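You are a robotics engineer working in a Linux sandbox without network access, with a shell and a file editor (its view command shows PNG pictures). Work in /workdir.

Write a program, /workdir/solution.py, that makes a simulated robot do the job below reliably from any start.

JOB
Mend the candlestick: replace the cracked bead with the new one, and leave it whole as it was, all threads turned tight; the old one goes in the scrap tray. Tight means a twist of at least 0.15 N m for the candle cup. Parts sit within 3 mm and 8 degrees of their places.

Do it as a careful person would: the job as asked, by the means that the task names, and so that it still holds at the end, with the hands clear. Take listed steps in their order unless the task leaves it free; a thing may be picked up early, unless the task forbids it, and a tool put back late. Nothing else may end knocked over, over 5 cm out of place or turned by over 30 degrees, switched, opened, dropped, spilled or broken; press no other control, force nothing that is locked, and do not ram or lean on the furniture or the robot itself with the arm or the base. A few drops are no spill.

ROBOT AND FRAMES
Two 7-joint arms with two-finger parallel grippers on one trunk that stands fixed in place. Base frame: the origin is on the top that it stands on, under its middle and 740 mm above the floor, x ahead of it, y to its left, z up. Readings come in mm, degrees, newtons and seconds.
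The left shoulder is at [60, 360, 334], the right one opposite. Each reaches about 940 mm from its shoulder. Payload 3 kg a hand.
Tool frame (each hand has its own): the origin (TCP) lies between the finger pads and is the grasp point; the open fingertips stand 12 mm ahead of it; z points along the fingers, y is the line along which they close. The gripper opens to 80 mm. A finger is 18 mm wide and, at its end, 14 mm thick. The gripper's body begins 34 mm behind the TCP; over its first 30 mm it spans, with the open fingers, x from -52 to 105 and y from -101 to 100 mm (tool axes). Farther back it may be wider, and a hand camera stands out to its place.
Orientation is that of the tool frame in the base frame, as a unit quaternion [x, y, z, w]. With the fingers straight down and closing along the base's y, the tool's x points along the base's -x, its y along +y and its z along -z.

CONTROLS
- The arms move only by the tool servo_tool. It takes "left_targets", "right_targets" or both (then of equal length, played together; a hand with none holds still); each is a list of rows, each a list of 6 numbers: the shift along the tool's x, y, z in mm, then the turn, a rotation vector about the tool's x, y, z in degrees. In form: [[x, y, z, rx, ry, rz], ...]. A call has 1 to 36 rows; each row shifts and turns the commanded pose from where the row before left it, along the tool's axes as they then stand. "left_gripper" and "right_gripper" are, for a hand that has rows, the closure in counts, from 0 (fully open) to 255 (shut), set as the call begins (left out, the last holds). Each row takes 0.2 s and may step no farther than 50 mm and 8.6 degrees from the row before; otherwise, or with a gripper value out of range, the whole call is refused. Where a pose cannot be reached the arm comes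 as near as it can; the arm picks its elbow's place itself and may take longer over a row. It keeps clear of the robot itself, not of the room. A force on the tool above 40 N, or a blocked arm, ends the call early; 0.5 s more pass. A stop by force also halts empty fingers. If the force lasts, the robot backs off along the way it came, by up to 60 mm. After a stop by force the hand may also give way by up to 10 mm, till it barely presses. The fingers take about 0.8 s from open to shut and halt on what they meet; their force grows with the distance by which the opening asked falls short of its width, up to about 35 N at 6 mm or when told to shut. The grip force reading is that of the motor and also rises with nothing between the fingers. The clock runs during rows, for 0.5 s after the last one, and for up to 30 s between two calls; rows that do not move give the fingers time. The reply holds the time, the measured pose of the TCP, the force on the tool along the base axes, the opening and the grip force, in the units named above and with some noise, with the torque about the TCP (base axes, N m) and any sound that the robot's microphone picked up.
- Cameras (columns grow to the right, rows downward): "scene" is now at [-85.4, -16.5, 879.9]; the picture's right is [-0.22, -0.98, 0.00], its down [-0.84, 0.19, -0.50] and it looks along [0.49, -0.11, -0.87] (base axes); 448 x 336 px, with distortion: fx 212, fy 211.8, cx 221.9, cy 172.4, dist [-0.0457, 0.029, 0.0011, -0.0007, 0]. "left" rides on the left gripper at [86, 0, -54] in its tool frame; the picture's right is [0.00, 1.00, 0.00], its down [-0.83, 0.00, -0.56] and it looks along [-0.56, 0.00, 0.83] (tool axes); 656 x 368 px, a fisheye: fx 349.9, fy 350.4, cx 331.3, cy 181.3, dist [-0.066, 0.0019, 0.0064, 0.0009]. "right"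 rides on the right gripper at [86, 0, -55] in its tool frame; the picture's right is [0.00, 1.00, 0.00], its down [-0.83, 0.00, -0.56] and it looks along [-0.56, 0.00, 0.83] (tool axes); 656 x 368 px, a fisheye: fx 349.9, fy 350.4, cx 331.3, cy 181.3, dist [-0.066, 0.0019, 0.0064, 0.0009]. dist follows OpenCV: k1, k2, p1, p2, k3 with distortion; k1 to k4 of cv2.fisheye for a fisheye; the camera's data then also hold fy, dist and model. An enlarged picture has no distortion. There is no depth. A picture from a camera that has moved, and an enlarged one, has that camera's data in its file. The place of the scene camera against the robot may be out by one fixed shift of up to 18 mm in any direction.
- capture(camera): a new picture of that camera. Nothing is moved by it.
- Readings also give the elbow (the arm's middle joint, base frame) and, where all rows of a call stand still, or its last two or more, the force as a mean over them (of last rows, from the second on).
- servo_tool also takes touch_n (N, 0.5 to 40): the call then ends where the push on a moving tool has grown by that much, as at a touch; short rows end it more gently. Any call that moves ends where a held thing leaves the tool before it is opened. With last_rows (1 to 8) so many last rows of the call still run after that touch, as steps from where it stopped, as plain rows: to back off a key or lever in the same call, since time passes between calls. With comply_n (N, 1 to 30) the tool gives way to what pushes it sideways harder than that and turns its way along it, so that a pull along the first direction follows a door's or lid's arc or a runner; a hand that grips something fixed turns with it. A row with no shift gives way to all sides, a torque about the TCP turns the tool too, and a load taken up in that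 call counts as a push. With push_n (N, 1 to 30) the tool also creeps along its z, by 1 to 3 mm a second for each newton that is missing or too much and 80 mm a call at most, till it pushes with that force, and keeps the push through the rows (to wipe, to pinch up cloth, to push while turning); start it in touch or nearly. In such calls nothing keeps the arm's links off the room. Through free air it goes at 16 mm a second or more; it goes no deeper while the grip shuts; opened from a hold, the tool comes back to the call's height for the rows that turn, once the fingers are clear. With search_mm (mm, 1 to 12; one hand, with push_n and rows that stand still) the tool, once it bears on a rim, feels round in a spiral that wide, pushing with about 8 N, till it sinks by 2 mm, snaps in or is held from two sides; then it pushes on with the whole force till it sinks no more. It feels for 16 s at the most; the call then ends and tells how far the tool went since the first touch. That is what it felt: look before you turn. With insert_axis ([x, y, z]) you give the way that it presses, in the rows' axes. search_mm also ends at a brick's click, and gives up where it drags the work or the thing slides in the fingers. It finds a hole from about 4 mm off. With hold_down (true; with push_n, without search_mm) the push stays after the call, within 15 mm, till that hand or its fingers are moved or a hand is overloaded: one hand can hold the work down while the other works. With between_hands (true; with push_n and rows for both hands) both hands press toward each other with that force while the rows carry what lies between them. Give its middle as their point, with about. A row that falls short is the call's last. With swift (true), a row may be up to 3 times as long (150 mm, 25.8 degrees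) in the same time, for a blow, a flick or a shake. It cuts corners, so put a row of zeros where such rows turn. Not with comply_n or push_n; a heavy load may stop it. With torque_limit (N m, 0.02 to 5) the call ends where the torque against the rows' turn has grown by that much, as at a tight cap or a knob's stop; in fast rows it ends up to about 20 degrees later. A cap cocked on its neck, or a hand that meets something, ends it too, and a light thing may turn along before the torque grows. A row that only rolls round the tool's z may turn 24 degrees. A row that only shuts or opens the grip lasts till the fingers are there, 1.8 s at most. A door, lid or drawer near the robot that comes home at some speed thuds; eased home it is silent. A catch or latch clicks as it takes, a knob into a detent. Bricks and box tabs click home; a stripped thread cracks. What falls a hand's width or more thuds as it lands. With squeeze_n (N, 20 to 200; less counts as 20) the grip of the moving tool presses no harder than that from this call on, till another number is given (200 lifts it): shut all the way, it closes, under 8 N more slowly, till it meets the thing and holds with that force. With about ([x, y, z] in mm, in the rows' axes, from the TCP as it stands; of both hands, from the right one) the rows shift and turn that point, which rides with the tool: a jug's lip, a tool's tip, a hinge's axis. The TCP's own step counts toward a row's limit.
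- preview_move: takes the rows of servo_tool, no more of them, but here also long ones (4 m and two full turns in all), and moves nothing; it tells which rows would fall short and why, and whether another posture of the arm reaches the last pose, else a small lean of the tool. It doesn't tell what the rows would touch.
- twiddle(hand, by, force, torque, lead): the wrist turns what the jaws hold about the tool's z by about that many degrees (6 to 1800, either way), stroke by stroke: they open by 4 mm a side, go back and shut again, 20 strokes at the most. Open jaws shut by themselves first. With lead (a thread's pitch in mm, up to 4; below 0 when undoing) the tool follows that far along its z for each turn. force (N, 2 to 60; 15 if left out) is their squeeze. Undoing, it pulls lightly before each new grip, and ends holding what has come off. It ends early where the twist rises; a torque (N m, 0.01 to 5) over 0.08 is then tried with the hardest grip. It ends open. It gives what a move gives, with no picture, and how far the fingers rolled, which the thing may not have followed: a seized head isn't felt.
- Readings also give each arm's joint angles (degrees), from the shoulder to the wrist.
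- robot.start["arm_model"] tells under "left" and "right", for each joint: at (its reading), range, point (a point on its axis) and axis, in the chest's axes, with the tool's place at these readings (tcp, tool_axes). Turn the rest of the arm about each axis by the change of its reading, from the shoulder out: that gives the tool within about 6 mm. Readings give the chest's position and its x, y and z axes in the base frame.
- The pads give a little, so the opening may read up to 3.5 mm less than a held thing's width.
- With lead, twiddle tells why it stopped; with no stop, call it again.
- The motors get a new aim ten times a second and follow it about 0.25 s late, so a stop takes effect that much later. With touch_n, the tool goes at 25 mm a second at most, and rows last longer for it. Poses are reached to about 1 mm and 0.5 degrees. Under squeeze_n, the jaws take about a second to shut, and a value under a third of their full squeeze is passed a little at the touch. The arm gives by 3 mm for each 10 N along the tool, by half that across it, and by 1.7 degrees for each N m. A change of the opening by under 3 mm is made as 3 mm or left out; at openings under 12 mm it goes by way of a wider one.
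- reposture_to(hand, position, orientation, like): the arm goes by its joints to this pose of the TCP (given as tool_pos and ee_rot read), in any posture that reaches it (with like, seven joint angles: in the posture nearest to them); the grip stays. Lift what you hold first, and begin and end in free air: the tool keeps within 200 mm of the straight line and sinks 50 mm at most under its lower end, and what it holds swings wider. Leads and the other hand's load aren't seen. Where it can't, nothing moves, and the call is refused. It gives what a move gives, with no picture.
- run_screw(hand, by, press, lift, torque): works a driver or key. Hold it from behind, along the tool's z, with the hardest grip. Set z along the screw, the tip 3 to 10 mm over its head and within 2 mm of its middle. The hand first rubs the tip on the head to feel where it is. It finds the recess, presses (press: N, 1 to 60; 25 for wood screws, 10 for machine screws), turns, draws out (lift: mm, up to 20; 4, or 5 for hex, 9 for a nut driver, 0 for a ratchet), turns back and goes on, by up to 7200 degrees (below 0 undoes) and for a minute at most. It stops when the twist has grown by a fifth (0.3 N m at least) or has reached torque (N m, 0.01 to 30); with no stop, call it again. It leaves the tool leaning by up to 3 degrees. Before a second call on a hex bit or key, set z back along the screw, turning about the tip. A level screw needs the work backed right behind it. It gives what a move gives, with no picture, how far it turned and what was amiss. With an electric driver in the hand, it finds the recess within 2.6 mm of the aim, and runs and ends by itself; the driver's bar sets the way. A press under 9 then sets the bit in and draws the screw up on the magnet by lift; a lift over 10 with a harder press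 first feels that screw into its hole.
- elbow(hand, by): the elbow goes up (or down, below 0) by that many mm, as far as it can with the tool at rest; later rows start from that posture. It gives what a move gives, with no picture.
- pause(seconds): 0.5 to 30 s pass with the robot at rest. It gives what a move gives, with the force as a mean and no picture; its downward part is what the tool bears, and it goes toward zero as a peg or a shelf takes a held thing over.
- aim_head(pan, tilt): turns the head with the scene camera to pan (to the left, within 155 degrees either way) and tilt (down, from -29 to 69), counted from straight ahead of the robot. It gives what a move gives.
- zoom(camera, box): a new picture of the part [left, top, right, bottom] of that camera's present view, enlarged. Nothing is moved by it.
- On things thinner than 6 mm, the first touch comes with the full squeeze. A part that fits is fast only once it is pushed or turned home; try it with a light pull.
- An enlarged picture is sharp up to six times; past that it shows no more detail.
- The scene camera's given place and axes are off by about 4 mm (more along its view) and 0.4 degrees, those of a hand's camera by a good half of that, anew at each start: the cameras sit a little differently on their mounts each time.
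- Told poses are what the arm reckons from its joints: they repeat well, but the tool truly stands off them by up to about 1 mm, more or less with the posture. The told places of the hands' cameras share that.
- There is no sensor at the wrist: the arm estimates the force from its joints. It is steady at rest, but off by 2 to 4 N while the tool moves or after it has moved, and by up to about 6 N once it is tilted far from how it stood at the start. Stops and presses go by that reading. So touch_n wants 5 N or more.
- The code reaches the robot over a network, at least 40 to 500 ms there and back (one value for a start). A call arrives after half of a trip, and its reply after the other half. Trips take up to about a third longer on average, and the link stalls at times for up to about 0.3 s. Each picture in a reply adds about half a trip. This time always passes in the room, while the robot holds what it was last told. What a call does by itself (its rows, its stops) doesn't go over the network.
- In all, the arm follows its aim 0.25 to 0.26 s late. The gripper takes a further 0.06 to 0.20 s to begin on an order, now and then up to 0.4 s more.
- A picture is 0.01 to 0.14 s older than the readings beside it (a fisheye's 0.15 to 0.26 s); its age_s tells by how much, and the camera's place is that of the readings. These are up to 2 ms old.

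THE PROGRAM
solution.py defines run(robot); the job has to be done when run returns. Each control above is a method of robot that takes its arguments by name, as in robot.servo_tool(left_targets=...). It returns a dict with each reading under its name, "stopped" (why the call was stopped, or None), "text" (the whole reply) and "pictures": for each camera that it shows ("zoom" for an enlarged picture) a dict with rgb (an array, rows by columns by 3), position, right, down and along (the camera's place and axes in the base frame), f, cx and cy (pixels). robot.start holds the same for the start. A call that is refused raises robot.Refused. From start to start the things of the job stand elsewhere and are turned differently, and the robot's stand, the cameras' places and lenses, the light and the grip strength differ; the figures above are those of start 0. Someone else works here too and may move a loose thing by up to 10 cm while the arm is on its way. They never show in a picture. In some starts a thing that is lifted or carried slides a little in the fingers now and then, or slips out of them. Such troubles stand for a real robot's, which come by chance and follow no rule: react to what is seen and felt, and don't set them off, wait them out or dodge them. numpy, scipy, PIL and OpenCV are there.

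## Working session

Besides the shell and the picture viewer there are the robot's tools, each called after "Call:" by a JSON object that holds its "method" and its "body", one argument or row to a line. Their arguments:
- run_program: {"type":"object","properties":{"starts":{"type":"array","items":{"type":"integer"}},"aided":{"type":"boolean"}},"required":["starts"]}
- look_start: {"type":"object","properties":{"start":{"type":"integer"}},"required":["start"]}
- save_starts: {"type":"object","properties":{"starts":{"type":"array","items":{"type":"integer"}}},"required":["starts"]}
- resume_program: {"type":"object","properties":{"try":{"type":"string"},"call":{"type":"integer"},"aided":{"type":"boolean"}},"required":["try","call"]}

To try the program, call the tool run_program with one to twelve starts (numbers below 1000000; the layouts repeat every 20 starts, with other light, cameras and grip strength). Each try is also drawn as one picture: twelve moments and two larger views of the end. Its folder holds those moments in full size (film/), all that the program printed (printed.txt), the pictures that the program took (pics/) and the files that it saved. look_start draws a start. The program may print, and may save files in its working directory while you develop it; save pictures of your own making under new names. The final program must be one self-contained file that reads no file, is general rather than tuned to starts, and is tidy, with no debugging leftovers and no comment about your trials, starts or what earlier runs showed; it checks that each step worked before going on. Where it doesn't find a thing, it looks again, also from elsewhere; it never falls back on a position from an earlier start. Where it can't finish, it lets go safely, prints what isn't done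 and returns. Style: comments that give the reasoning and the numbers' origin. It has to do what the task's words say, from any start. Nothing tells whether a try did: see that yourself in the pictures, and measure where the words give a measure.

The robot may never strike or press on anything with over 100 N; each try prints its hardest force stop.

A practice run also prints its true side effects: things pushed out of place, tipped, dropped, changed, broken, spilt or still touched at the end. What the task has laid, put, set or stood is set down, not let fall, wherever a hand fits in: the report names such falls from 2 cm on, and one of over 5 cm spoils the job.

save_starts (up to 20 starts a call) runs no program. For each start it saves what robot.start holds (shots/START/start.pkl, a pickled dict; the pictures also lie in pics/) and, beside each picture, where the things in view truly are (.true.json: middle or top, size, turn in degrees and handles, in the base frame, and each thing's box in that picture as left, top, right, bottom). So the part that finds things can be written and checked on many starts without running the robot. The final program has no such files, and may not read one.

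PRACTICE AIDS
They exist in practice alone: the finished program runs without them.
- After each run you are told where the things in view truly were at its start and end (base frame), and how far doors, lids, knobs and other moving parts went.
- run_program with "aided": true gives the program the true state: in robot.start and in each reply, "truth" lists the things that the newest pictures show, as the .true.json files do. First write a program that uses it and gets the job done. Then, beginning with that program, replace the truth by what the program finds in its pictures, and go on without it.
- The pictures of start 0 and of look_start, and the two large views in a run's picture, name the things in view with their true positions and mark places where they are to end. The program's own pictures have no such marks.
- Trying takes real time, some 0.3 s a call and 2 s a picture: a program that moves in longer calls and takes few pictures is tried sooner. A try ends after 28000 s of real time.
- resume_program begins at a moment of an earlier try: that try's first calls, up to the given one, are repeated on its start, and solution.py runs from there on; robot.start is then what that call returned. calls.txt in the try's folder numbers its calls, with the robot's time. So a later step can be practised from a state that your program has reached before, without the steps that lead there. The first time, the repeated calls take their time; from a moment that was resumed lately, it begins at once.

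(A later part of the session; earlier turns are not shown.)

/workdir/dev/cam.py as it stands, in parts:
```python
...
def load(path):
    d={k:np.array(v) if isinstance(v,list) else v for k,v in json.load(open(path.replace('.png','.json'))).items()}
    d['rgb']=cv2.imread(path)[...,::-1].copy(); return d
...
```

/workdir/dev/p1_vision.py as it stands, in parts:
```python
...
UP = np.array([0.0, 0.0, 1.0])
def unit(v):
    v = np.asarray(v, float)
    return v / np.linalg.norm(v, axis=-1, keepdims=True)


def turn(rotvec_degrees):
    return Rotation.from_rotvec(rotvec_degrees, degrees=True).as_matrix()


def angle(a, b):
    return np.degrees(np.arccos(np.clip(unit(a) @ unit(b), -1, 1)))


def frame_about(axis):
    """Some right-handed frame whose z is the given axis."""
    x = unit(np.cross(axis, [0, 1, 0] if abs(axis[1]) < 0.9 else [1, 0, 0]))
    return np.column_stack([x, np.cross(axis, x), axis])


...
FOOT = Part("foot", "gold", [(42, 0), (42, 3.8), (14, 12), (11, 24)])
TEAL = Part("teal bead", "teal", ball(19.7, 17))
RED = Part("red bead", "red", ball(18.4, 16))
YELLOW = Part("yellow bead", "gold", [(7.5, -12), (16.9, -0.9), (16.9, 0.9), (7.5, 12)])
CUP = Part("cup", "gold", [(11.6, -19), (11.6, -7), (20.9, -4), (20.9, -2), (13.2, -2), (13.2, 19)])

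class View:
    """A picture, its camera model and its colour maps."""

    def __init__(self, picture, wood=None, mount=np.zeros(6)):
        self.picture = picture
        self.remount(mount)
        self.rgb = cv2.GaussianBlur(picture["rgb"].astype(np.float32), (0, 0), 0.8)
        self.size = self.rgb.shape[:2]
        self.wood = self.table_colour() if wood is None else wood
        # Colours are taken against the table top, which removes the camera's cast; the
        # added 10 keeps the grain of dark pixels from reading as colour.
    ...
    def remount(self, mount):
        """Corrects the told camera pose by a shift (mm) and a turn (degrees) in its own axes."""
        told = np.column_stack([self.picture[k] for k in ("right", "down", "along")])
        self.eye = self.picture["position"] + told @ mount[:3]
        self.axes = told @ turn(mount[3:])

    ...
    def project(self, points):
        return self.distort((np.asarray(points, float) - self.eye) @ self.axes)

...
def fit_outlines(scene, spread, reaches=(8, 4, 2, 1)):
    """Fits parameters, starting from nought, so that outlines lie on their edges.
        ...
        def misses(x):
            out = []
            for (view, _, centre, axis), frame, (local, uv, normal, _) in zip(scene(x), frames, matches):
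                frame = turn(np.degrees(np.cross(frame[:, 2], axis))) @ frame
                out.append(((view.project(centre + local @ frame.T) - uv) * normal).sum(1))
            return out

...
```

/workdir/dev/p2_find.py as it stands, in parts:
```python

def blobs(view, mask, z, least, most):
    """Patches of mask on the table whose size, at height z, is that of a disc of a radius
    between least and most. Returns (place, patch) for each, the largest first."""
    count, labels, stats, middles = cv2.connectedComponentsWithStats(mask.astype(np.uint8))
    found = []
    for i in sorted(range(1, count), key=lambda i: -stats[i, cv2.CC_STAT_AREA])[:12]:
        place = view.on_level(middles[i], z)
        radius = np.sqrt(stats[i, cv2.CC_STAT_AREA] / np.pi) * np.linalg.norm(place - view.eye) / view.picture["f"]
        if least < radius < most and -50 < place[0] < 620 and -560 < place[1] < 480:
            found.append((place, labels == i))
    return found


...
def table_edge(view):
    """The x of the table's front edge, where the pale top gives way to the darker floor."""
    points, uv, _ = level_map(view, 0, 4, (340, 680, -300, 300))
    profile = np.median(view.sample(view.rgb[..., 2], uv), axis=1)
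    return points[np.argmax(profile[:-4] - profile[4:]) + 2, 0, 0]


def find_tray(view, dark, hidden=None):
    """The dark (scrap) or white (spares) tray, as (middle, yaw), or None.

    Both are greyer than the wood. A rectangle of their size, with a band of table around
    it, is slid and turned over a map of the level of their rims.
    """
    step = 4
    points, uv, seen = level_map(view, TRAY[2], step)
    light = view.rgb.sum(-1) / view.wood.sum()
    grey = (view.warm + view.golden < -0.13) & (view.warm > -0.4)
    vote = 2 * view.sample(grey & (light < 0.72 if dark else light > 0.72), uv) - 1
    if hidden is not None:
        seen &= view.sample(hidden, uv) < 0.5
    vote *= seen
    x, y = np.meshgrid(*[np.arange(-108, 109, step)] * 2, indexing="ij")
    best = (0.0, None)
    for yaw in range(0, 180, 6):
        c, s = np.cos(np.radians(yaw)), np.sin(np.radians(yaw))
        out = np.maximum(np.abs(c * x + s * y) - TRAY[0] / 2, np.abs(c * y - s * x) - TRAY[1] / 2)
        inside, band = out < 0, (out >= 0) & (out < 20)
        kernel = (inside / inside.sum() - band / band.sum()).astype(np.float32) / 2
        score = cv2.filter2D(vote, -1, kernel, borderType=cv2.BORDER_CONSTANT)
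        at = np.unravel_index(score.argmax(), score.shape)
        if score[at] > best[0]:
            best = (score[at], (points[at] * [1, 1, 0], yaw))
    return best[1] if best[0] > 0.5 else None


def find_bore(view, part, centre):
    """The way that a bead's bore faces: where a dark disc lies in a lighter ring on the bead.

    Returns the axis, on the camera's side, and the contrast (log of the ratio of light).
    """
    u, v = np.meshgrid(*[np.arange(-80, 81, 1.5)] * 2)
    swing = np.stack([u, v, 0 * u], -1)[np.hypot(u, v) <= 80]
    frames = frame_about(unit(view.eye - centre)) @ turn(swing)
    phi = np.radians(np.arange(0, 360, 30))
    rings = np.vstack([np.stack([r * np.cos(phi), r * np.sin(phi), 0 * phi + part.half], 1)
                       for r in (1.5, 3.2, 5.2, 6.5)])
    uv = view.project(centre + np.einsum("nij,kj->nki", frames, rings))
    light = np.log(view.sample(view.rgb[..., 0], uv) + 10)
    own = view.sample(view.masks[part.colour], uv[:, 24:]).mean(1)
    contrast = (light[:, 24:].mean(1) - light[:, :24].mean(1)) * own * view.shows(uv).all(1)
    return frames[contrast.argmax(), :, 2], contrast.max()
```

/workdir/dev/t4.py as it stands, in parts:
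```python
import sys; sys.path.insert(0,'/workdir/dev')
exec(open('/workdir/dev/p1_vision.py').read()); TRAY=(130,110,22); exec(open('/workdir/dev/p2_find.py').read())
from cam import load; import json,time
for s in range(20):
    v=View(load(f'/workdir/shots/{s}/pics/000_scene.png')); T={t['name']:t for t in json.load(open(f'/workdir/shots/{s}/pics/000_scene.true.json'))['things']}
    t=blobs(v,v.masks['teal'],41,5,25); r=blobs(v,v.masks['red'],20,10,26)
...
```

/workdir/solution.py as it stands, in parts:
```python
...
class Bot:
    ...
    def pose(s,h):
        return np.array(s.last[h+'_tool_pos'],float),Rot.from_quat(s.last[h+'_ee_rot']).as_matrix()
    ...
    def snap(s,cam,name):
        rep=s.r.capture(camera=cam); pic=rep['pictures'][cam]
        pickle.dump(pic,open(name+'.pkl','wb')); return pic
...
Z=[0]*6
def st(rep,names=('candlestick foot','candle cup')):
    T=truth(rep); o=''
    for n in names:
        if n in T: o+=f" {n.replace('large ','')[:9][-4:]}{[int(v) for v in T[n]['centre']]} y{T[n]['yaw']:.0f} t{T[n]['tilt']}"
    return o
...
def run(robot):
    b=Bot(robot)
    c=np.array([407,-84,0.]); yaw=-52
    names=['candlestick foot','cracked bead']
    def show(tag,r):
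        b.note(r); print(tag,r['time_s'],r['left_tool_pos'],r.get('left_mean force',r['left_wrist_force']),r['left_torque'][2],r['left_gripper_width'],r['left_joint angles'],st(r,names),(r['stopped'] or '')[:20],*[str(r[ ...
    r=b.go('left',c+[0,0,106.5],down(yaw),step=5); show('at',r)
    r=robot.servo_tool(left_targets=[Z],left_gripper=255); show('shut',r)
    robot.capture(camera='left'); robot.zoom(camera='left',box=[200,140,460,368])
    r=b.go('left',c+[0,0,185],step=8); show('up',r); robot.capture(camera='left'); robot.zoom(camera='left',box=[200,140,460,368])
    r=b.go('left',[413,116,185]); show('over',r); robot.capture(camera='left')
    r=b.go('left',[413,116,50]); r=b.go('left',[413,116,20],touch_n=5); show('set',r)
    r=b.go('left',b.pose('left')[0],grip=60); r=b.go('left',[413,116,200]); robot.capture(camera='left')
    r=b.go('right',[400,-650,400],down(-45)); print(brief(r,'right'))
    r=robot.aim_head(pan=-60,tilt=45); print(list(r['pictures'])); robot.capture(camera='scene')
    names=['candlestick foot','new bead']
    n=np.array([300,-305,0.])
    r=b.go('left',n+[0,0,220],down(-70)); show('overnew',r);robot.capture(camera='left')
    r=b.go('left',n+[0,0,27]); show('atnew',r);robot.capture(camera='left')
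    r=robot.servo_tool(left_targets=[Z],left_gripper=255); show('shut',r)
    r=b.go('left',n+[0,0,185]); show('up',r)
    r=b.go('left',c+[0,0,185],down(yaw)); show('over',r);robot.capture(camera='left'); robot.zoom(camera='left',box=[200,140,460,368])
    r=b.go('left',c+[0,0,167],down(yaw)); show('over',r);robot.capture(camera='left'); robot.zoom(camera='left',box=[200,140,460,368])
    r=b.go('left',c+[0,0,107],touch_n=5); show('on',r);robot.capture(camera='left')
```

```bash
cd /workdir && python3 - <<'EOF'
s=open('dev/p2_find.py').read()
s=s.replace('''    light = view.rgb.sum(-1) / view.wood.sum()
''','''    light = view.rgb.sum(-1)
    light /= np.median(light[np.abs(view.warm) + np.abs(view.golden) < 0.12])
''')
s=s.replace('''def find_tray(view, dark, hidden=None):''','''def find_tray(view, dark, near=None, hidden=None):''')
s=s.replace('''        at = np.unravel_index(score.argmax(), score.shape)
''','''        if near is not None:
            score *= flat(points - near) < 170
        at = np.unravel_index(score.argmax(), score.shape)
''')
s=s.replace('''def blobs(''','''def flat(offset):
    return np.linalg.norm(np.asarray(offset)[..., :2], axis=-1)


def blobs(''',1)
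s=s.replace('''def find_bore(''','''def tray_gap(tray, points):
    """Level distance from a tray's rim, below nought inside."""
    local = np.abs((points - tray[0]) @ turn(tray[1] * UP))
    return np.maximum(local[..., 0] - TRAY[0] / 2, local[..., 1] - TRAY[1] / 2)


def find_bore(''',1)
open('dev/p2_find.py','w').write(s)
s=open('dev/p1_vision.py').read()
s=s.replace('''

class View:''','''SEAT = {TEAL: 41.0, RED: 90.0, YELLOW: 118.0, CUP: 149.0}  # height of each middle on the whole candlestick
ROD_TOP = 139.0
TRAY = (130.0, 110.0, 22.0)  # length, width and height of either tray
TRAY_FLOOR = 4.0


class View:''')
open('dev/p1_vision.py','w').write(s)
EOF
cat > dev/p3_arm.py <<'EOF'


STILL = [0.0] * 6
PALM = 34.0  # the gripper's body begins this far behind the TCP


class Unfinished(Exception):
    """A step could not be done."""


def facing(yaw, tilt=0.0):
    """Fingers down and closing level; a tilt below nought lifts the camera's side."""
    return turn(yaw * UP) @ turn([0, -tilt, 0]) @ np.diag([-1.0, 1.0, -1.0])


def yaw_of(rotation):
    return np.degrees(np.arctan2(-rotation[0, 1], rotation[1, 1]))


def rotvec(rotation):
    return Rotation.from_matrix(rotation).as_rotvec(degrees=True)


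def hand_points(opening):
    """Points on the fingers, body, camera and wrist in the tool frame, for clearance checks."""
    def box(xs, ys, zs):
        return np.array([[x, y, z] for x in xs for y in ys for z in zs], float)

    tips, roots = opening / 2 + np.array([0, 7, 14]), opening / 2 + np.array([14, 28])
    return np.vstack([box((-9, 0, 9), [*tips, *-tips], (12, -8)), box((-10, 10), [*roots, *-roots], (-22,)),
                      box((-32, 0, 32), np.linspace(-101, 101, 13), (-PALM, -65, -100)),
                      box((-52,), (-22, 0, 22), (-54, -95)), box((60, 85, 105), (-16, 16), (-38, -70)),
                      box((-50, 0, 50), (-50, 0, 50), (-110, -160))])


class Arm:
    """One arm: its readings, its reach and its moves."""

    def __init__(self, robot, side):
        self.robot, self.side = robot, side
        self.reading = dict(robot.start)
        self.model = {k: np.array(v) for k, v in robot.start["arm_model"][side].items()}
        self.chest = np.array(robot.start["chest position"])
        self.shoulder = self.chest + self.model["point"][0]

    def call(self, name, **given):
        reply = getattr(self.robot, name)(**given)
        self.reading.update(reply)
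        return reply

    def read(self, name):
        return np.array(self.reading[f"{self.side}_{name}"], float)

    @property
    def position(self):
        return self.read("tool_pos")

    @property
    def rotation(self):
        return Rotation.from_quat(self.read("ee_rot")).as_matrix()

    @property
    def width(self):
        return float(self.read("gripper_width"))

    def bearing(self, point):
        return np.degrees(np.arctan2(point[1] - self.shoulder[1], point[0] - self.shoulder[0]))

    def heading(self, point, rotation):
        """The tool's yaw against the line from the shoulder. It is about the last joint's
        angle, so it is wrapped opposite the middle of that joint's range."""
        return (yaw_of(rotation) - self.bearing(point) + 225) % 360 - 225

    def joint_room(self, point, rotation):
        """Degrees to the nearest joint limit at a pose with the elbow up; below nought out of reach."""
        model = self.model
        joints = np.array([-self.bearing(point), 15, 0, 115, 0, 50, self.heading(point, rotation)])
        for _ in range(25):
            swing, shift, axes, pivots = np.eye(3), np.zeros(3), [], []
            for axis, pivot, change in zip(model["axis"], model["point"], joints - model["at"]):
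                axes.append(swing @ axis)
                pivots.append(swing @ pivot + shift)
                step = turn(axes[-1] * change)
                swing, shift = step @ swing, step @ (shift - pivots[-1]) + pivots[-1]
            tcp = swing @ model["tcp"] + shift
            # 5 mm weigh as much as a degree, which is so at 300 mm from a joint.
            miss = np.append((point - self.chest - tcp) / 5, rotvec(rotation @ (swing @ model["tool_axes"].T).T))
            if np.linalg.norm(miss) < 0.2:
                room = np.minimum(joints - model["range"][:, 0], model["range"][:, 1] - joints)
                return min(room.min(), joints[3] - 35)  # the arm is stretched straight at 27 degrees
            rates = np.hstack([np.radians(np.cross(axes, tcp - np.array(pivots))) / 5, axes]).T
            joints += np.clip(rates.T @ np.linalg.solve(rates @ rates.T + 0.003 * np.eye(6), miss), -20, 20)
        return -30 - np.linalg.norm(miss)

    def play(self, rows, opening=None, **options):
        """Runs rows, 36 to a call. Returns why they were cut short, or None."""
        if opening is not None:
            options[f"{self.side}_gripper"] = int(np.clip(round(255 * (1 - opening / 80)), 0, 255))
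        rows = np.asarray(rows, float).tolist()
        for first in range(0, len(rows), 36):
            reply = self.call("servo_tool", **{f"{self.side}_targets": rows[first:first + 36]}, **options)
            if reply["stopped"]:
                return reply["stopped"]
        return None

    def rows_through(self, stops, pace):
        """Rows along straight lines. Yaw and lean change apart, so that what is held stays
        upright and the last joint never has to pass its stop."""
        point, rotation, rows = self.position, self.rotation, []
        for goal, aim in stops:
            yaws = [self.bearing(p) + self.heading(p, r) for p, r in ((point, rotation), (goal, aim))]
            lean = turn(-yaws[0] * UP) @ rotation
            change = rotvec(lean.T @ turn(-yaws[1] * UP) @ aim)
            degrees = np.hypot(yaws[1] - yaws[0], np.linalg.norm(change))
            count = int(max(np.linalg.norm(goal - point) / pace, degrees / 8)) + 1
            step = (goal - point) / count
            for share in np.arange(1, count + 1) / count:
                then = turn((yaws[0] + share * (yaws[1] - yaws[0])) * UP) @ lean @ turn(share * change)
                rows.append([*(step @ rotation), *rotvec(rotation.T @ then)])
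                rotation = then
            point = goal
        return rows

    def move(self, *stops, pace=40, **options):
        """Moves through (point, rotation) stops at pace mm a row. The still row at the end
        lets the arm, which follows 0.25 s late, come to rest before it is read."""
        return self.play(self.rows_through(stops, pace) + [STILL], **options)

    def settle(self, point, rotation):
        """Takes out the millimetre or so by which a move misses."""
        for _ in range(3):
            if np.linalg.norm(point - self.position) < 0.45 and np.linalg.norm(rotvec(self.rotation.T @ rotation)) < 0.3:
                break
            self.move((point, rotation), pace=10)

    def roll_rows(self, degrees, pace=23.5):
        """Rows about the tool's own axis; above nought is clockwise from above."""
        count = int(abs(degrees) / pace) + 1
        return [[0, 0, 0, 0, 0, degrees / count]] * count

    def roll_to(self, heading, **options):
        return self.play(self.roll_rows(self.heading(self.position, self.rotation) - heading) + [STILL], **options)

    def grip(self, opening):
        return self.play([STILL], opening=opening)

    def twist(self):
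        """The torque about the upright, as the mean of four readings: each has 0.05 N m of noise."""
        return np.mean([self.call("pause", seconds=0.5)[f"{self.side}_torque"][2] for _ in range(4)])
EOF
cat > dev/p4_job.py <<'EOF'


TRAVEL = 195.0  # TCP height at which the fingers pass over the cup, and a held cup over the rod
AHEAD = {CUP: 12.0, YELLOW: 1.0, RED: 6.0}  # how far a part's middle lies beyond the TCP in the grip
WIDTH = {CUP: 27.2, YELLOW: 32.0, RED: 37.5}  # what the opening reads on it
HEADINGS = range(-180, 91, 15)
STROKE = (-180.0, 90.0)  # headings between which the wrist turns the cup, 29 degrees inside its stops


class Slipped(Exception):
    """The held part has left the fingers."""


class Job:
    def __init__(self, robot):
        self.robot = robot
        self.arm = Arm(robot, "left")
        self.mount = np.zeros(6)
        self.wood = None
        self.stick = self.scrap = self.spares = self.edge = None
        self.loose = {}
        self.held = None
        start = robot.start["pictures"]["left"]
        axes = np.column_stack([start[k] for k in ("right", "down", "along")])
        self.tool_in_camera = ((self.arm.position - start["position"]) @ axes, axes.T @ self.arm.rotation)

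    # Looking

    def look(self):
        view = View(self.arm.call("capture", camera="left")["pictures"]["left"], self.wood, self.mount)
        if self.wood is None:
            self.wood = view.wood
        return view

    def tool_pose(self, view):
        axes = np.column_stack([view.picture[k] for k in ("right", "down", "along")])
        return view.picture["position"] + axes @ self.tool_in_camera[0], axes @ self.tool_in_camera[1]

    def overview(self):
        """The table from the head, enlarged: plainly, a bead is only eight pixels wide."""
        whole = View(self.arm.call("capture", camera="scene")["pictures"]["scene"])
        uv = whole.project([[x, y, 0] for x in (60, 560) for y in (-520, 400)])
        box = np.clip([*uv.min(0), *uv.max(0)], 0, np.tile(whole.size[::-1], 2))
        return View(self.arm.call("zoom", camera="scene", box=box.round().tolist())["pictures"]["zoom"], whole.wood)

    def survey(self):
        whole = View(self.robot.start["pictures"]["scene"])
        self.edge = table_edge(whole)
        view = self.overview()
        self.scrap, self.spares = find_tray(view, True), find_tray(view, False)
        self.stick = blobs(view, view.masks["teal"], SEAT[TEAL], 6, 25)[0][0] * [1, 1, 0]
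        self.loose["new"] = [p for p, _ in blobs(view, view.masks["red"], 20, 12, 26) if flat(p - self.stick) > 60][0]

    def see_stick(self, view):
        """Measures where the foot stands; returns whether it was seen."""
        guesses = [(self.stick, (4, 2, 1))] + [(place * [1, 1, 0], (20, 10, 4, 2, 1))
                                               for place, _ in blobs(view, view.masks["teal"], SEAT[TEAL], 6, 28)]
        for guess, reaches in guesses:
            x, shares = fit_outlines(lambda x: [(view, FOOT, guess + [*x, 0], UP)], np.array([30.0, 30.0]), reaches)
            if shares[0] > 0.4:
                self.stick = guess + [*x, 0]
                return True
        return False

    def hover(self, rotation=None):
        """Brings the hand over the candlestick, wherever that now stands. Returns the view."""
        for _ in range(4):
            aim = rotation if rotation is not None else self.plan(self.stick + TRAVEL * UP, on_rod=True)
            self.travel(self.stick + TRAVEL * UP, aim)
            view, before = self.look(), self.stick
            if not self.see_stick(view):
                raise Unfinished("the candlestick was not found")
            if flat(self.stick - before) < 10:
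                return view
        raise Unfinished("the candlestick does not stay in place")

    def calibrate(self):
        """Finds how the hand camera really sits from views of the foot and cup all round."""
        views = []
        self.hover(facing(self.arm.bearing(self.stick) + 60))
        for heading in (60, -60, STROKE[0]):
            self.arm.roll_to(heading)
            views.append(self.look())
            self.see_stick(views[-1])
        self.arm.move((self.stick + (SEAT[CUP] + AHEAD[CUP]) * UP, facing(yaw_of(self.arm.rotation))), pace=15, opening=60)
        views.append(self.look())

        def scene(x):
            foot = self.stick + [*x[6:], 0]
            for view in views:
                view.remount(x[:6])
            return [(view, part, foot + z * UP, UP) for view in views for part, z in ((FOOT, 0), (CUP, SEAT[CUP]))]

        x, shares = fit_outlines(scene, np.array([3, 3, 4, 0.3, 0.3, 0.3, 10, 10]))
        self.mount, self.stick = x[:6], self.stick + [*x[6:], 0]
        log("mount", x, shares)

    def on_rod(self, view, part, around=None, spread=3.0):
        """The height of a part's middle on the rod, or None if it isn't near its seat."""
        guess = self.stick + (SEAT[part] if around is None else around) * UP
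        x, shares = fit_outlines(lambda x: [(view, part, guess + x, UP)], np.array([0.15, 0.15, spread]), (5, 2, 1))
        log("on_rod", part.name, guess[2] + x[2], x, shares)
        return guess[2] + x[2] if shares[0] > 0.25 else None

    def measure(self, view, part, centre, axis, spread):
        """Refines a part's middle and axis; spread (mm) is how far the middle may be off
        along the columns of a frame. Returns them and the share of the outline that matched."""
        frame = frame_about(axis)
        lean = 0.15 if part is not RED else 0.001
        x, shares = fit_outlines(lambda x: [(view, part, centre + spread @ x[:3], unit(frame @ [x[3], x[4], 1]))],
                                 np.array([1, 1, 1, lean, lean]), (10, 5, 2, 1))
        centre, axis = centre + spread @ x[:3], unit(frame @ [x[3], x[4], 1])
        if part is RED:  # a ball's outline tells nothing of its axis
            bore, contrast = find_bore(view, part, centre)
            if contrast > 0.3:
                axis = bore
            x, shares = fit_outlines(lambda x: [(view, part, centre + spread @ x, axis)], np.ones(3), (2, 1))
            centre = centre + spread @ x
        return centre, axis, shares[0]

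    def see_held(self, view):
        """Measures anew how the held part sits in the tool frame."""
        part, centre, axis = self.held
        point, rotation = self.tool_pose(view)
        centre, axis, share = self.measure(view, part, point + rotation @ centre, rotation @ axis,
                                           rotation @ np.diag([6, 1, 6]))
        self.held = (part, (centre - point) @ rotation, axis @ rotation)
        log("held", part.name, self.held[1], np.degrees(self.held[2][:2]), share)
        if share < 0.3:
            raise Unfinished(f"the {part.name} was not seen in the fingers")

    # Planning and moving

    def clearance(self, point, rotation, opening, on_rod, but):
        points = point + hand_points(opening) @ rotation.T
        # The robot's own feet and the head's mast, then what stands on the table: (place, radius, top).
        posts = [(self.arm.shoulder, 110, 400), (self.arm.shoulder * [1, -1, 1], 110, 400), (np.zeros(3), 50, 900)]
        posts += [(place, 22, 40) for name, place in self.loose.items() if name != but]
        if not on_rod:
            posts += [(self.stick, 22, 170), (self.stick, 42, 12)]
        gaps = [np.maximum(flat(points - place) - radius, points[:, 2] - top) for place, radius, top in posts]
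        gaps += [np.maximum(np.abs(tray_gap(tray, points) + 2) - 3, points[:, 2] - TRAY[2])
                 for tray in (self.scrap, self.spares) if tray]
        return np.min(gaps)

    def plan(self, middle, ahead=0.0, tilts=(0,), opening=60, on_rod=False, but=None):
        """The tool's rotation for working with the point middle ahead of the TCP: room for the
        hand counts most, then room in the joints, then a short way from where it is now."""
        now = self.arm.heading(self.arm.position, self.arm.rotation)
        options = []
        for rank, tilt in enumerate(tilts):
            for heading in HEADINGS:
                rotation = facing(self.arm.bearing(middle) + heading, tilt)
                point = middle - ahead * rotation[:, 2]
                gap = self.clearance(point, rotation, opening, on_rod, but)
                options.append((4 * min(gap, 12) - 0.04 * abs(heading - now) - 12 * rank, point, rotation))
        best = (-np.inf, None)
        for score, point, rotation in sorted(options, key=lambda option: -option[0]):
            if score + 22 <= best[0]:
                break
            room = min(self.arm.joint_room(p, rotation) for p in (point, np.append(point[:2], TRAVEL)))
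            score += min(room, 22) - 100 * (room < 4)
            if score > best[0]:
                best = (score, rotation)
        log("plan", middle, best[0], self.arm.heading(middle, best[1]), angle(best[1][:, 2], -UP))
        return best[1]

    def checked(self, stopped):
        """After a move: is the part still in the fingers, and did the hand run free?"""
        if self.held and (abs(self.arm.width - WIDTH[self.held[0]]) > 6 or "left the tool" in (stopped or "")):
            raise Slipped(stopped)
        if stopped:
            raise Unfinished(stopped)

    def travel(self, point, rotation, **options):
        """Goes up, over everything, and down to a pose."""
        here = self.arm.position
        stops = [(point, rotation)]
        if flat(point - here) > 12 or np.linalg.norm(rotvec(self.arm.rotation.T @ rotation)) > 10:
            stops = [(np.append(point[:2], max(point[2], TRAVEL)), rotation)] + stops * int(point[2] < TRAVEL)
            if here[2] < TRAVEL - 3:
                stops.insert(0, (np.append(here[:2], TRAVEL), self.arm.rotation))
        self.checked(self.arm.move(*stops, pace=28 if self.held else 42, **options))

    def clasp(self, part, middle, axis=UP):
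        self.arm.grip(0)
        log("clasp", part.name, self.arm.width)
        if abs(self.arm.width - WIDTH[part]) > 3:
            self.arm.grip(60)
            return False
        self.held = (part, (middle - self.arm.position) @ self.arm.rotation, axis @ self.arm.rotation)
        return True

    def release(self, opening):
        self.held = None
        self.arm.grip(opening)

    def rise(self, height=TRAVEL, pace=30):
        self.checked(self.arm.move((np.append(self.arm.position[:2], height), self.arm.rotation), pace=pace))

    def free_spot(self):
        x, y = np.meshgrid(np.arange(130, self.edge - 70, 10), np.arange(-300, 280, 10))
        spots = np.stack([x, y, 0 * x], -1).reshape(-1, 3).astype(float)
        reach = flat(spots - self.arm.shoulder)
        room = [flat(spots - self.stick) - 145, reach - 360, 660 - reach, flat(spots) - 160,
                flat(spots - self.arm.shoulder * [1, -1, 1]) - 220]
        room += [tray_gap(tray, spots) - 65 for tray in (self.scrap, self.spares) if tray]
        room += [flat(spots - place) - 100 for place in self.loose.values()]
        score = np.minimum(np.min(room, axis=0), 5) - 0.03 * flat(spots - self.stick) + 0.04 * np.minimum(self.edge - spots[:, 0], 200)
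        return spots[score.argmax()]

    # Steps

    def lower(self, middle, rotation):
        """Lowers the held part until it bears, with its middle at about the given point."""
        point = middle - rotation @ self.held[1]
        self.travel(point + 9 * UP, rotation)
        stopped = self.arm.move((point - 7 * UP, rotation), pace=3, touch_n=6)
        log("lowered", self.arm.position - point, stopped and stopped[:60])

    def park(self, name):
        part = self.held[0]
        middle = self.free_spot() + part.half * UP
        self.lower(middle, self.plan(middle, AHEAD[part]))
        self.release(58)
        self.loose[name] = middle
        self.rise()

    def take_cup(self, heading, height):
        """Grips the cup on the rod with the wrist at a heading. Returns the cup's height."""
        self.arm.roll_to(heading, opening=48)
        view = self.look()
        if not self.see_stick(view):
            raise Unfinished("the foot was lost from view")
        height = self.on_rod(view, CUP, height)
        self.arm.settle(self.stick + (height + AHEAD[CUP]) * UP, facing(self.arm.bearing(self.stick) + heading))
        if not self.clasp(CUP, self.stick + height * UP):
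            raise Unfinished("the cup could not be gripped")
        return height

    def unscrew(self):
        height = self.seat = self.take_cup(STROKE[0], SEAT[CUP])
        for stroke in range(16):
            span = STROKE[1] - STROKE[0]
            if stroke == 0:
                rows = [[0, 0, 2.5, 0, 0, 0]] * 2 + self.arm.roll_rows(-40, 8) + [[0, 0, -3.5, 0, 0, 0]] + self.arm.roll_rows(40 - span)
            else:
                rows = [[0, 0, 1.5, 0, 0, 0]] + self.arm.roll_rows(-span)
            self.checked(self.arm.play(rows + [[0, 0, -2.25, 0, 0, 0]]))
            if height + 0.75 > self.seat + 5.5:
                before = self.arm.position[2]
                self.checked(self.arm.play([[0, 0, -1, 0, 0, 0]] * 3 + [STILL] * 3))
                log("pull", self.arm.position[2] - before, self.arm.read("mean force"))
                if self.arm.position[2] - before > 2.3:
                    self.rise(TRAVEL, pace=8)
                    view = self.look()
                    log("foot stayed", self.see_stick(view))
                    self.see_held(view)
                    return
                self.checked(self.arm.play([[0, 0, 3, 0, 0, 0]]))
            self.release(48)
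            height = self.take_cup(STROKE[0], height + 0.75)
        raise Unfinished("the cup does not come off")

    def take_off(self, part):
        view = self.hover()
        height = self.on_rod(view, part)
        tilt, ahead = (-50, 4.0) if part is RED else (0, AHEAD[part])
        middle = self.stick + SEAT[part] * UP
        rotation = self.plan(middle, ahead, (tilt,), on_rod=True)
        point = middle - ahead * rotation[:, 2]
        self.travel(point + 60 * UP, rotation, opening=62)
        log("stick", self.see_stick(self.look()), self.stick - middle)
        self.checked(self.arm.move((point, rotation), pace=15))
        self.arm.settle(point, rotation)
        if not self.clasp(part, middle):
            raise Unfinished(f"the {part.name} could not be gripped")
        self.rise(ROD_TOP + part.half + 30, pace=10)
        view = self.look()
        log("foot stayed", self.see_stick(view))
        self.see_held(view)

    def discard(self):
        middle = self.scrap[0] + (TRAY_FLOOR + 18) * UP
        rotation = self.plan(middle, 4, (-35,), opening=52)
        self.travel(middle * [1, 1, 0] + TRAVEL * UP + 40 * unit(rotation[:, 2] * [-1, -1, 0]), rotation)
        view = self.look()
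        self.scrap = find_tray(view, True, self.scrap[0])
        log("scrap", self.scrap)
        middle = self.scrap[0] + (TRAY_FLOOR + 18) * UP
        self.lower(middle, self.plan(middle, 4, (-35,), opening=52))
        self.release(52)
        self.loose["cracked"] = middle
        self.rise()
        self.look()

    def pick(self, name, part):
        middle = self.loose[name]
        rotation = self.plan(middle, AHEAD[part], (0, 15), but=name)
        for height in (TRAVEL, middle[2] + 75):
            self.travel(np.append(middle[:2], height), rotation, opening=60)
            view = self.look()
            seen = min(blobs(view, view.masks[part.colour], middle[2], 10, 30), key=lambda blob: flat(blob[0] - middle))[0]
            middle, axis, share = self.measure(view, part, seen, UP, np.diag([10, 10, 1.0]))
            log("pick", name, middle, np.degrees(axis[:2]), share)
        middle[2] = self.loose[name][2]
        point = middle - AHEAD[part] * rotation[:, 2]
        self.checked(self.arm.move((point, rotation), pace=20))
        self.arm.settle(point, rotation)
        if not self.clasp(part, middle):
            raise Unfinished(f"the {part.name} could not be gripped")
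        del self.loose[name]

    def upright(self, rotation):
        """The rotation, leaned so that the held part's axis is plumb."""
        axis = rotation @ self.held[2]
        return turn(unit(np.cross(axis, UP) + 1e-12) * angle(axis, UP)) @ rotation

    def put_on(self, heading=None):
        part = self.held[0]
        above = (ROD_TOP + part.half + 5) * UP
        tilt = -np.degrees(np.arctan2(self.held[2][0], -self.held[2][2]))
        rotation = self.plan(self.stick + above, AHEAD[part], (tilt,), on_rod=True) if heading is None else facing(self.arm.bearing(self.stick) + heading, tilt)
        for attempt in range(4):
            for extra in (20, 0):
                self.travel(self.stick + above + extra * UP - rotation @ self.held[1], rotation)
                view = self.look()
                log("stick", self.see_stick(view), self.stick)
                self.see_held(view)
                rotation = self.upright(rotation)
            self.arm.settle(self.stick + above - rotation @ self.held[1], rotation)
            goal = self.stick + (SEAT[part] - 3) * UP - rotation @ self.held[1]
            goal[2] = max(goal[2], ROD_TOP - PALM + 2.5)
            stopped = self.arm.move((goal, rotation), pace=4, touch_n=6)
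            height = (self.arm.position + self.arm.rotation @ self.held[1])[2]
            log("put_on", height, self.arm.position - goal, self.arm.read("wrist_force"), stopped and stopped[:60])
            if height < ROD_TOP + part.half - 2:
                return height
        raise Unfinished(f"the {part.name} would not go on the rod")

    def screw_down(self, height):
        span = STROKE[1] - STROKE[0]
        for stroke in range(16):
            left = 360 * (height - self.seat) - 120
            if left > 40:
                by = min(span, left)
                rows = self.arm.roll_rows(by)
                rows = [[0, 0, 1.5, 0, 0, 0]] + rows[:len(rows) // 2] + [[0, 0, by / 360, 0, 0, 0]] + rows[len(rows) // 2:]
                self.checked(self.arm.play(rows + [[0, 0, -1.5, 0, 0, 0]]))
                log("down", by, self.arm.read("torque")[2])
                height -= by / 360
                self.release(48)
            else:
                self.arm.play([STILL] * 4, push_n=25)
                stopped = self.arm.play(self.arm.roll_rows(span - 1, 7.5), push_n=25, torque_limit=0.33)
                log("turned", STROKE[1] - self.arm.heading(self.arm.position, self.arm.rotation), stopped and stopped[:80])
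                twist = self.arm.twist()
                self.release(48)
                twist -= self.arm.twist()
                log("twist", twist)
                if twist > 0.28:
                    return
            height = self.take_cup(STROKE[1], height)
        raise Unfinished("the cup is not tight")

    def mend(self):
        self.survey()
        right = Arm(self.robot, "right")
        aside = right.shoulder * [1, 1, 0] + [240, -380, 430]
        right.play(right.rows_through([(aside, facing(-60))], 48))
        self.calibrate()
        self.unscrew()
        self.park("cup")
        self.take_off(YELLOW)
        self.park("yellow")
        self.take_off(RED)
        self.discard()
        for name, part in (("new", RED), ("yellow", YELLOW)):
            self.pick(name, part)
            self.put_on()
            self.release(58)
            self.rise()
            view = self.look()
            self.see_stick(view)
            self.on_rod(view, part)
        self.pick("cup", CUP)
        self.screw_down(self.put_on(STROKE[1]))
        self.rise(TRAVEL + 20)
        view = self.look()
        self.see_stick(view)
        self.on_rod(view, CUP)


def run(robot):
    Job(robot).mend()
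EOF
cat > dev/debug.py <<'EOF'


# ---- debug harness (not part of the final program) ----
import time as _time
_LAST = {}
def _fmt(v):
    if isinstance(v, (np.ndarray, list, tuple)):
        return "[" + " ".join(_fmt(x) for x in v) + "]"
    if isinstance(v, (float, np.floating)):
        return f"{v:.2f}"
    return str(v)
def log(*a):
    t = ""
    if "truth" in _LAST:
        T = {x["name"]: x for x in _LAST["truth"] if "centre" in x}
        t = " ||" + "".join(f" {k}{[int(v) for v in T[n]['centre']]}y{T[n]['yaw']:.0f}" + (f"t{T[n]['tilt']}" if T[n]["tilt"] else "")
                            for k, n in (("F", "candlestick foot"), ("C", "candle cup"), ("Y", "large yellow bead"), ("K", "cracked bead"), ("N", "new bead")) if n in T).replace(" ", " ").replace(", ", ",")
    with open("log.txt", "a") as f:
        f.write(f"{_LAST.get('n', 0)} {_LAST.get('time_s', 0)} " + " ".join(_fmt(x) for x in a) + t + "\n")
class _Spy:
    def __init__(self, robot):
        self._r, self.start, self.Refused = robot, robot.start, robot.Refused
    def __getattr__(self, name):
        def call(**given):
            reply = getattr(self._r, name)(**given)
            _LAST.update(reply); _LAST["n"] = _LAST.get("n", 0) + 1
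            odd = [l[:160] for l in reply["text"].split("\n") if any(w in l for w in ("heard", "out of reach", "short by", "left the tool", "passed its limit", "blocked"))]
            if odd: log("!!", name, odd, reply.get("left_joint angles"))
            return reply
        return call
_run = run
def run(robot):
    _run(_Spy(robot))
    print("cpu", round(_time.process_time(), 1))
EOF
cat > dev/build.sh <<'EOF'
#!/bin/sh
cd /workdir; cat dev/p1_vision.py dev/p2_find.py dev/p3_arm.py dev/p4_job.py dev/debug.py > solution.py; python3 -c "import ast;ast.parse(open('solution.py').read())"
EOF
chmod +x dev/build.sh; dev/build.sh
cat > dev/t5.py <<'EOF'
import pickle,json,time
exec(open('/workdir/solution.py').read())
log=lambda *a:None
class R: pass
for s in range(20):
    r=R(); r.start=pickle.load(open(f'/workdir/shots/{s}/start.pkl','rb')); j=Job(r); v=View(r.start['pictures']['scene'])
    T={t['name']:t for t in json.load(open(f'/workdir/shots/{s}/pics/000_scene.true.json'))['things']}
    j.edge=table_edge(v); j.scrap=find_tray(v,True); j.spares=find_tray(v,False); j.stick=np.array(T['candlestick foot']['centre'])*[1,1,0]; j.loose['new']=np.array(T['new bead']['centre'])
    t0=time.time(); o=f'{s}'
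    def rep(tag,m,a,tilts,**k):
        R_=j.plan(m,a,tilts,**k); p=m-a*R_[:,2]
        return f" {tag} h{j.arm.heading(m,R_):.0f} t{angle(R_[:,2],-UP):.0f} j{j.arm.joint_room(p,R_):.0f} c{j.clearance(p,R_,k.get('opening',60),k.get('on_rod',False),k.get('but')):.0f} |"
    o+=f" stroke j{j.arm.joint_room(j.stick+161*UP,facing(j.arm.bearing(j.stick)-180)):.0f} |"
    for n,z in (('cup',19),('yel',12)):
        m=j.free_spot()+z*UP; o+=rep(f'{m[:2].astype(int)}',m,1,(0,)); j.loose[n]=m
    o+=rep('crack',j.stick+90*UP,4,(-50,),on_rod=True)+rep('scrap',j.scrap[0]+22*UP,4,(-35,),opening=52)+rep('new',j.loose['new'],6,(0,15),but='new')
    print(o,round(time.time()-t0,1))
EOF
python3 dev/t5.py
```

```text
0 stroke j29 | [290  10] h15 t0 j24 c32 | [ 260 -120] h15 t0 j43 c25 | crack h15 t50 j37 c63 | scrap h30 t35 j52 c13 | new h-75 t0 j47 c10 | 0.0
1 stroke j29 | [ 380 -150] h15 t0 j60 c23 | [390  10] h15 t0 j36 c29 | crack h15 t50 j62 c48 | scrap h15 t35 j33 c13 | new h45 t0 j46 c9 | 0.0
2 stroke j24 | [ 210 -190] h30 t0 j53 c16 | [320  80] h15 t0 j18 c29 | crack h15 t50 j62 c50 | scrap h15 t35 j15 c13 | new h-15 t0 j54 c7 | 0.1
3 stroke j26 | [360  30] h15 t0 j29 c27 | [ 360 -130] h15 t0 j55 c25 | crack h15 t50 j65 c50 | scrap h15 t35 j17 c13 | new h45 t0 j47 c9 | 0.1
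4 stroke j27 | [ 210 -160] h0 t0 j47 c42 | [ 320 -180] h0 t0 j60 c12 | crack h0 t50 j64 c50 | scrap h15 t35 j15 c13 | new h-105 t0 j41 c15 | 0.1
5 stroke j29 | [ 360 -150] h15 t0 j58 c28 | [360 -20] h15 t0 j36 c24 | crack h15 t50 j61 c50 | scrap h15 t35 j38 c13 | new h15 t0 j41 c7 | 0.0
6 stroke j25 | [300  70] h15 t0 j17 c29 | [ 350 -110] h15 t0 j50 c25 | crack h15 t50 j64 c57 | scrap h15 t35 j11 c13 | new h60 t0 j59 c8 | 0.1
7 stroke j29 | [ 140 -140] h30 t0 j40 c23 | [170   0] h30 t0 j17 c25 | crack h30 t50 j57 c68 | scrap h30 t35 j27 c13 | new h45 t0 j39 c7 | 0.1
8 stroke j29 | [240  20] h30 t0 j18 c32 | [370 -50] h30 t0 j42 c20 | crack h30 t50 j55 c50 | scrap h30 t35 j38 c13 | new h-45 t0 j40 c7 | 0.1
9 stroke j29 | [ 290 -200] h15 t0 j60 c32 | [ 190 -100] h15 t0 j35 c23 | crack h15 t50 j57 c50 | scrap h15 t35 j31 c13 | new h60 t0 j31 c13 | 0.0
10 stroke j16 | [ 230 -150] h15 t0 j47 c28 | [320 -90] h45 t0 j43 c18 | crack h15 t50 j53 c48 | scrap h15 t35 j29 c13 | new h60 t0 j47 c14 | 0.0
11 stroke j29 | [280   0] h15 t0 j25 c46 | [ 230 -110] h0 t0 j39 c26 | crack h15 t50 j34 c57 | scrap h15 t35 j27 c13 | new h45 t0 j50 c9 | 0.0
12 stroke j29 | [300 -60] h30 t0 j36 c27 | [170 -50] h30 t0 j26 c25 | crack h30 t50 j39 c26 | scrap h30 t35 j32 c13 | new h60 t0 j35 c12 | 0.0
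13 stroke j29 | [230 -60] h30 t0 j30 c62 | [ 210 -190] h30 t0 j54 c16 | crack h30 t50 j35 c52 | scrap h30 t35 j27 c13 | new h45 t0 j35 c6 | 0.0
14 stroke j29 | [ 260 -150] h30 t0 j49 c28 | [220 -20] h30 t0 j23 c33 | crack h30 t50 j57 c68 | scrap h30 t35 j24 c13 | new h45 t0 j44 c10 | 0.1
15 stroke j29 | [ 170 -120] h30 t0 j38 c29 | [ 290 -230] h30 t0 j56 c25 | crack h30 t50 j57 c50 | scrap h30 t35 j48 c13 | new h45 t0 j25 c7 | 0.0
16 stroke j29 | [250   0] h45 t0 j22 c25 | [320 -90] h45 t0 j43 c25 | crack h45 t50 j61 c44 | scrap h30 t35 j18 c13 | new h45 t0 j50 c15 | 0.1
17 stroke j29 | [170 -80] h45 t0 j30 c32 | [300 -90] h30 t0 j41 c24 | crack h45 t50 j38 c19 | scrap h30 t35 j25 c13 | new h45 t0 j40 c8 | 0.0
18 stroke j29 | [ 140 -120] h15 t0 j37 c24 | [180  10] h15 t0 j16 c31 | crack h15 t50 j55 c85 | scrap h15 t35 j41 c13 | new h45 t0 j42 c9 | 0.1
19 stroke j29 | [260  50] h30 t0 j16 c25 | [360  10] h0 t0 j32 c13 | crack h30 t50 j59 c50 | scrap h30 t35 j32 c13 | new h45 t0 j41 c5 | 0.1
```

```bash
cd /workdir && ls dev runs && cat dev/build.sh && wc -l dev/p*.py dev/debug.py
```

```text
dev:
base.py
build.sh
cam.py
debug.py
e1.py
e2.py
e3.py
e4.py
e5.py
e6.py
e7.py
p1_vision.py
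p2_find.py
p3_arm.py
p4_job.py
t1.py
t2.py
t3.py
t4.py
t5.py

runs:
002_start0
003_start0
004_start0
005_start0
006_start0
007_start0
008_start0
009_start0
#!/bin/sh
cd /workdir; cat dev/p1_vision.py dev/p2_find.py dev/p3_arm.py dev/p4_job.py dev/debug.py > solution.py; python3 -c "import ast;ast.parse(open('solution.py').read())"
  229 dev/p1_vision.py
   87 dev/p2_find.py
  149 dev/p3_arm.py
  395 dev/p4_job.py
   34 dev/debug.py
  894 total
```

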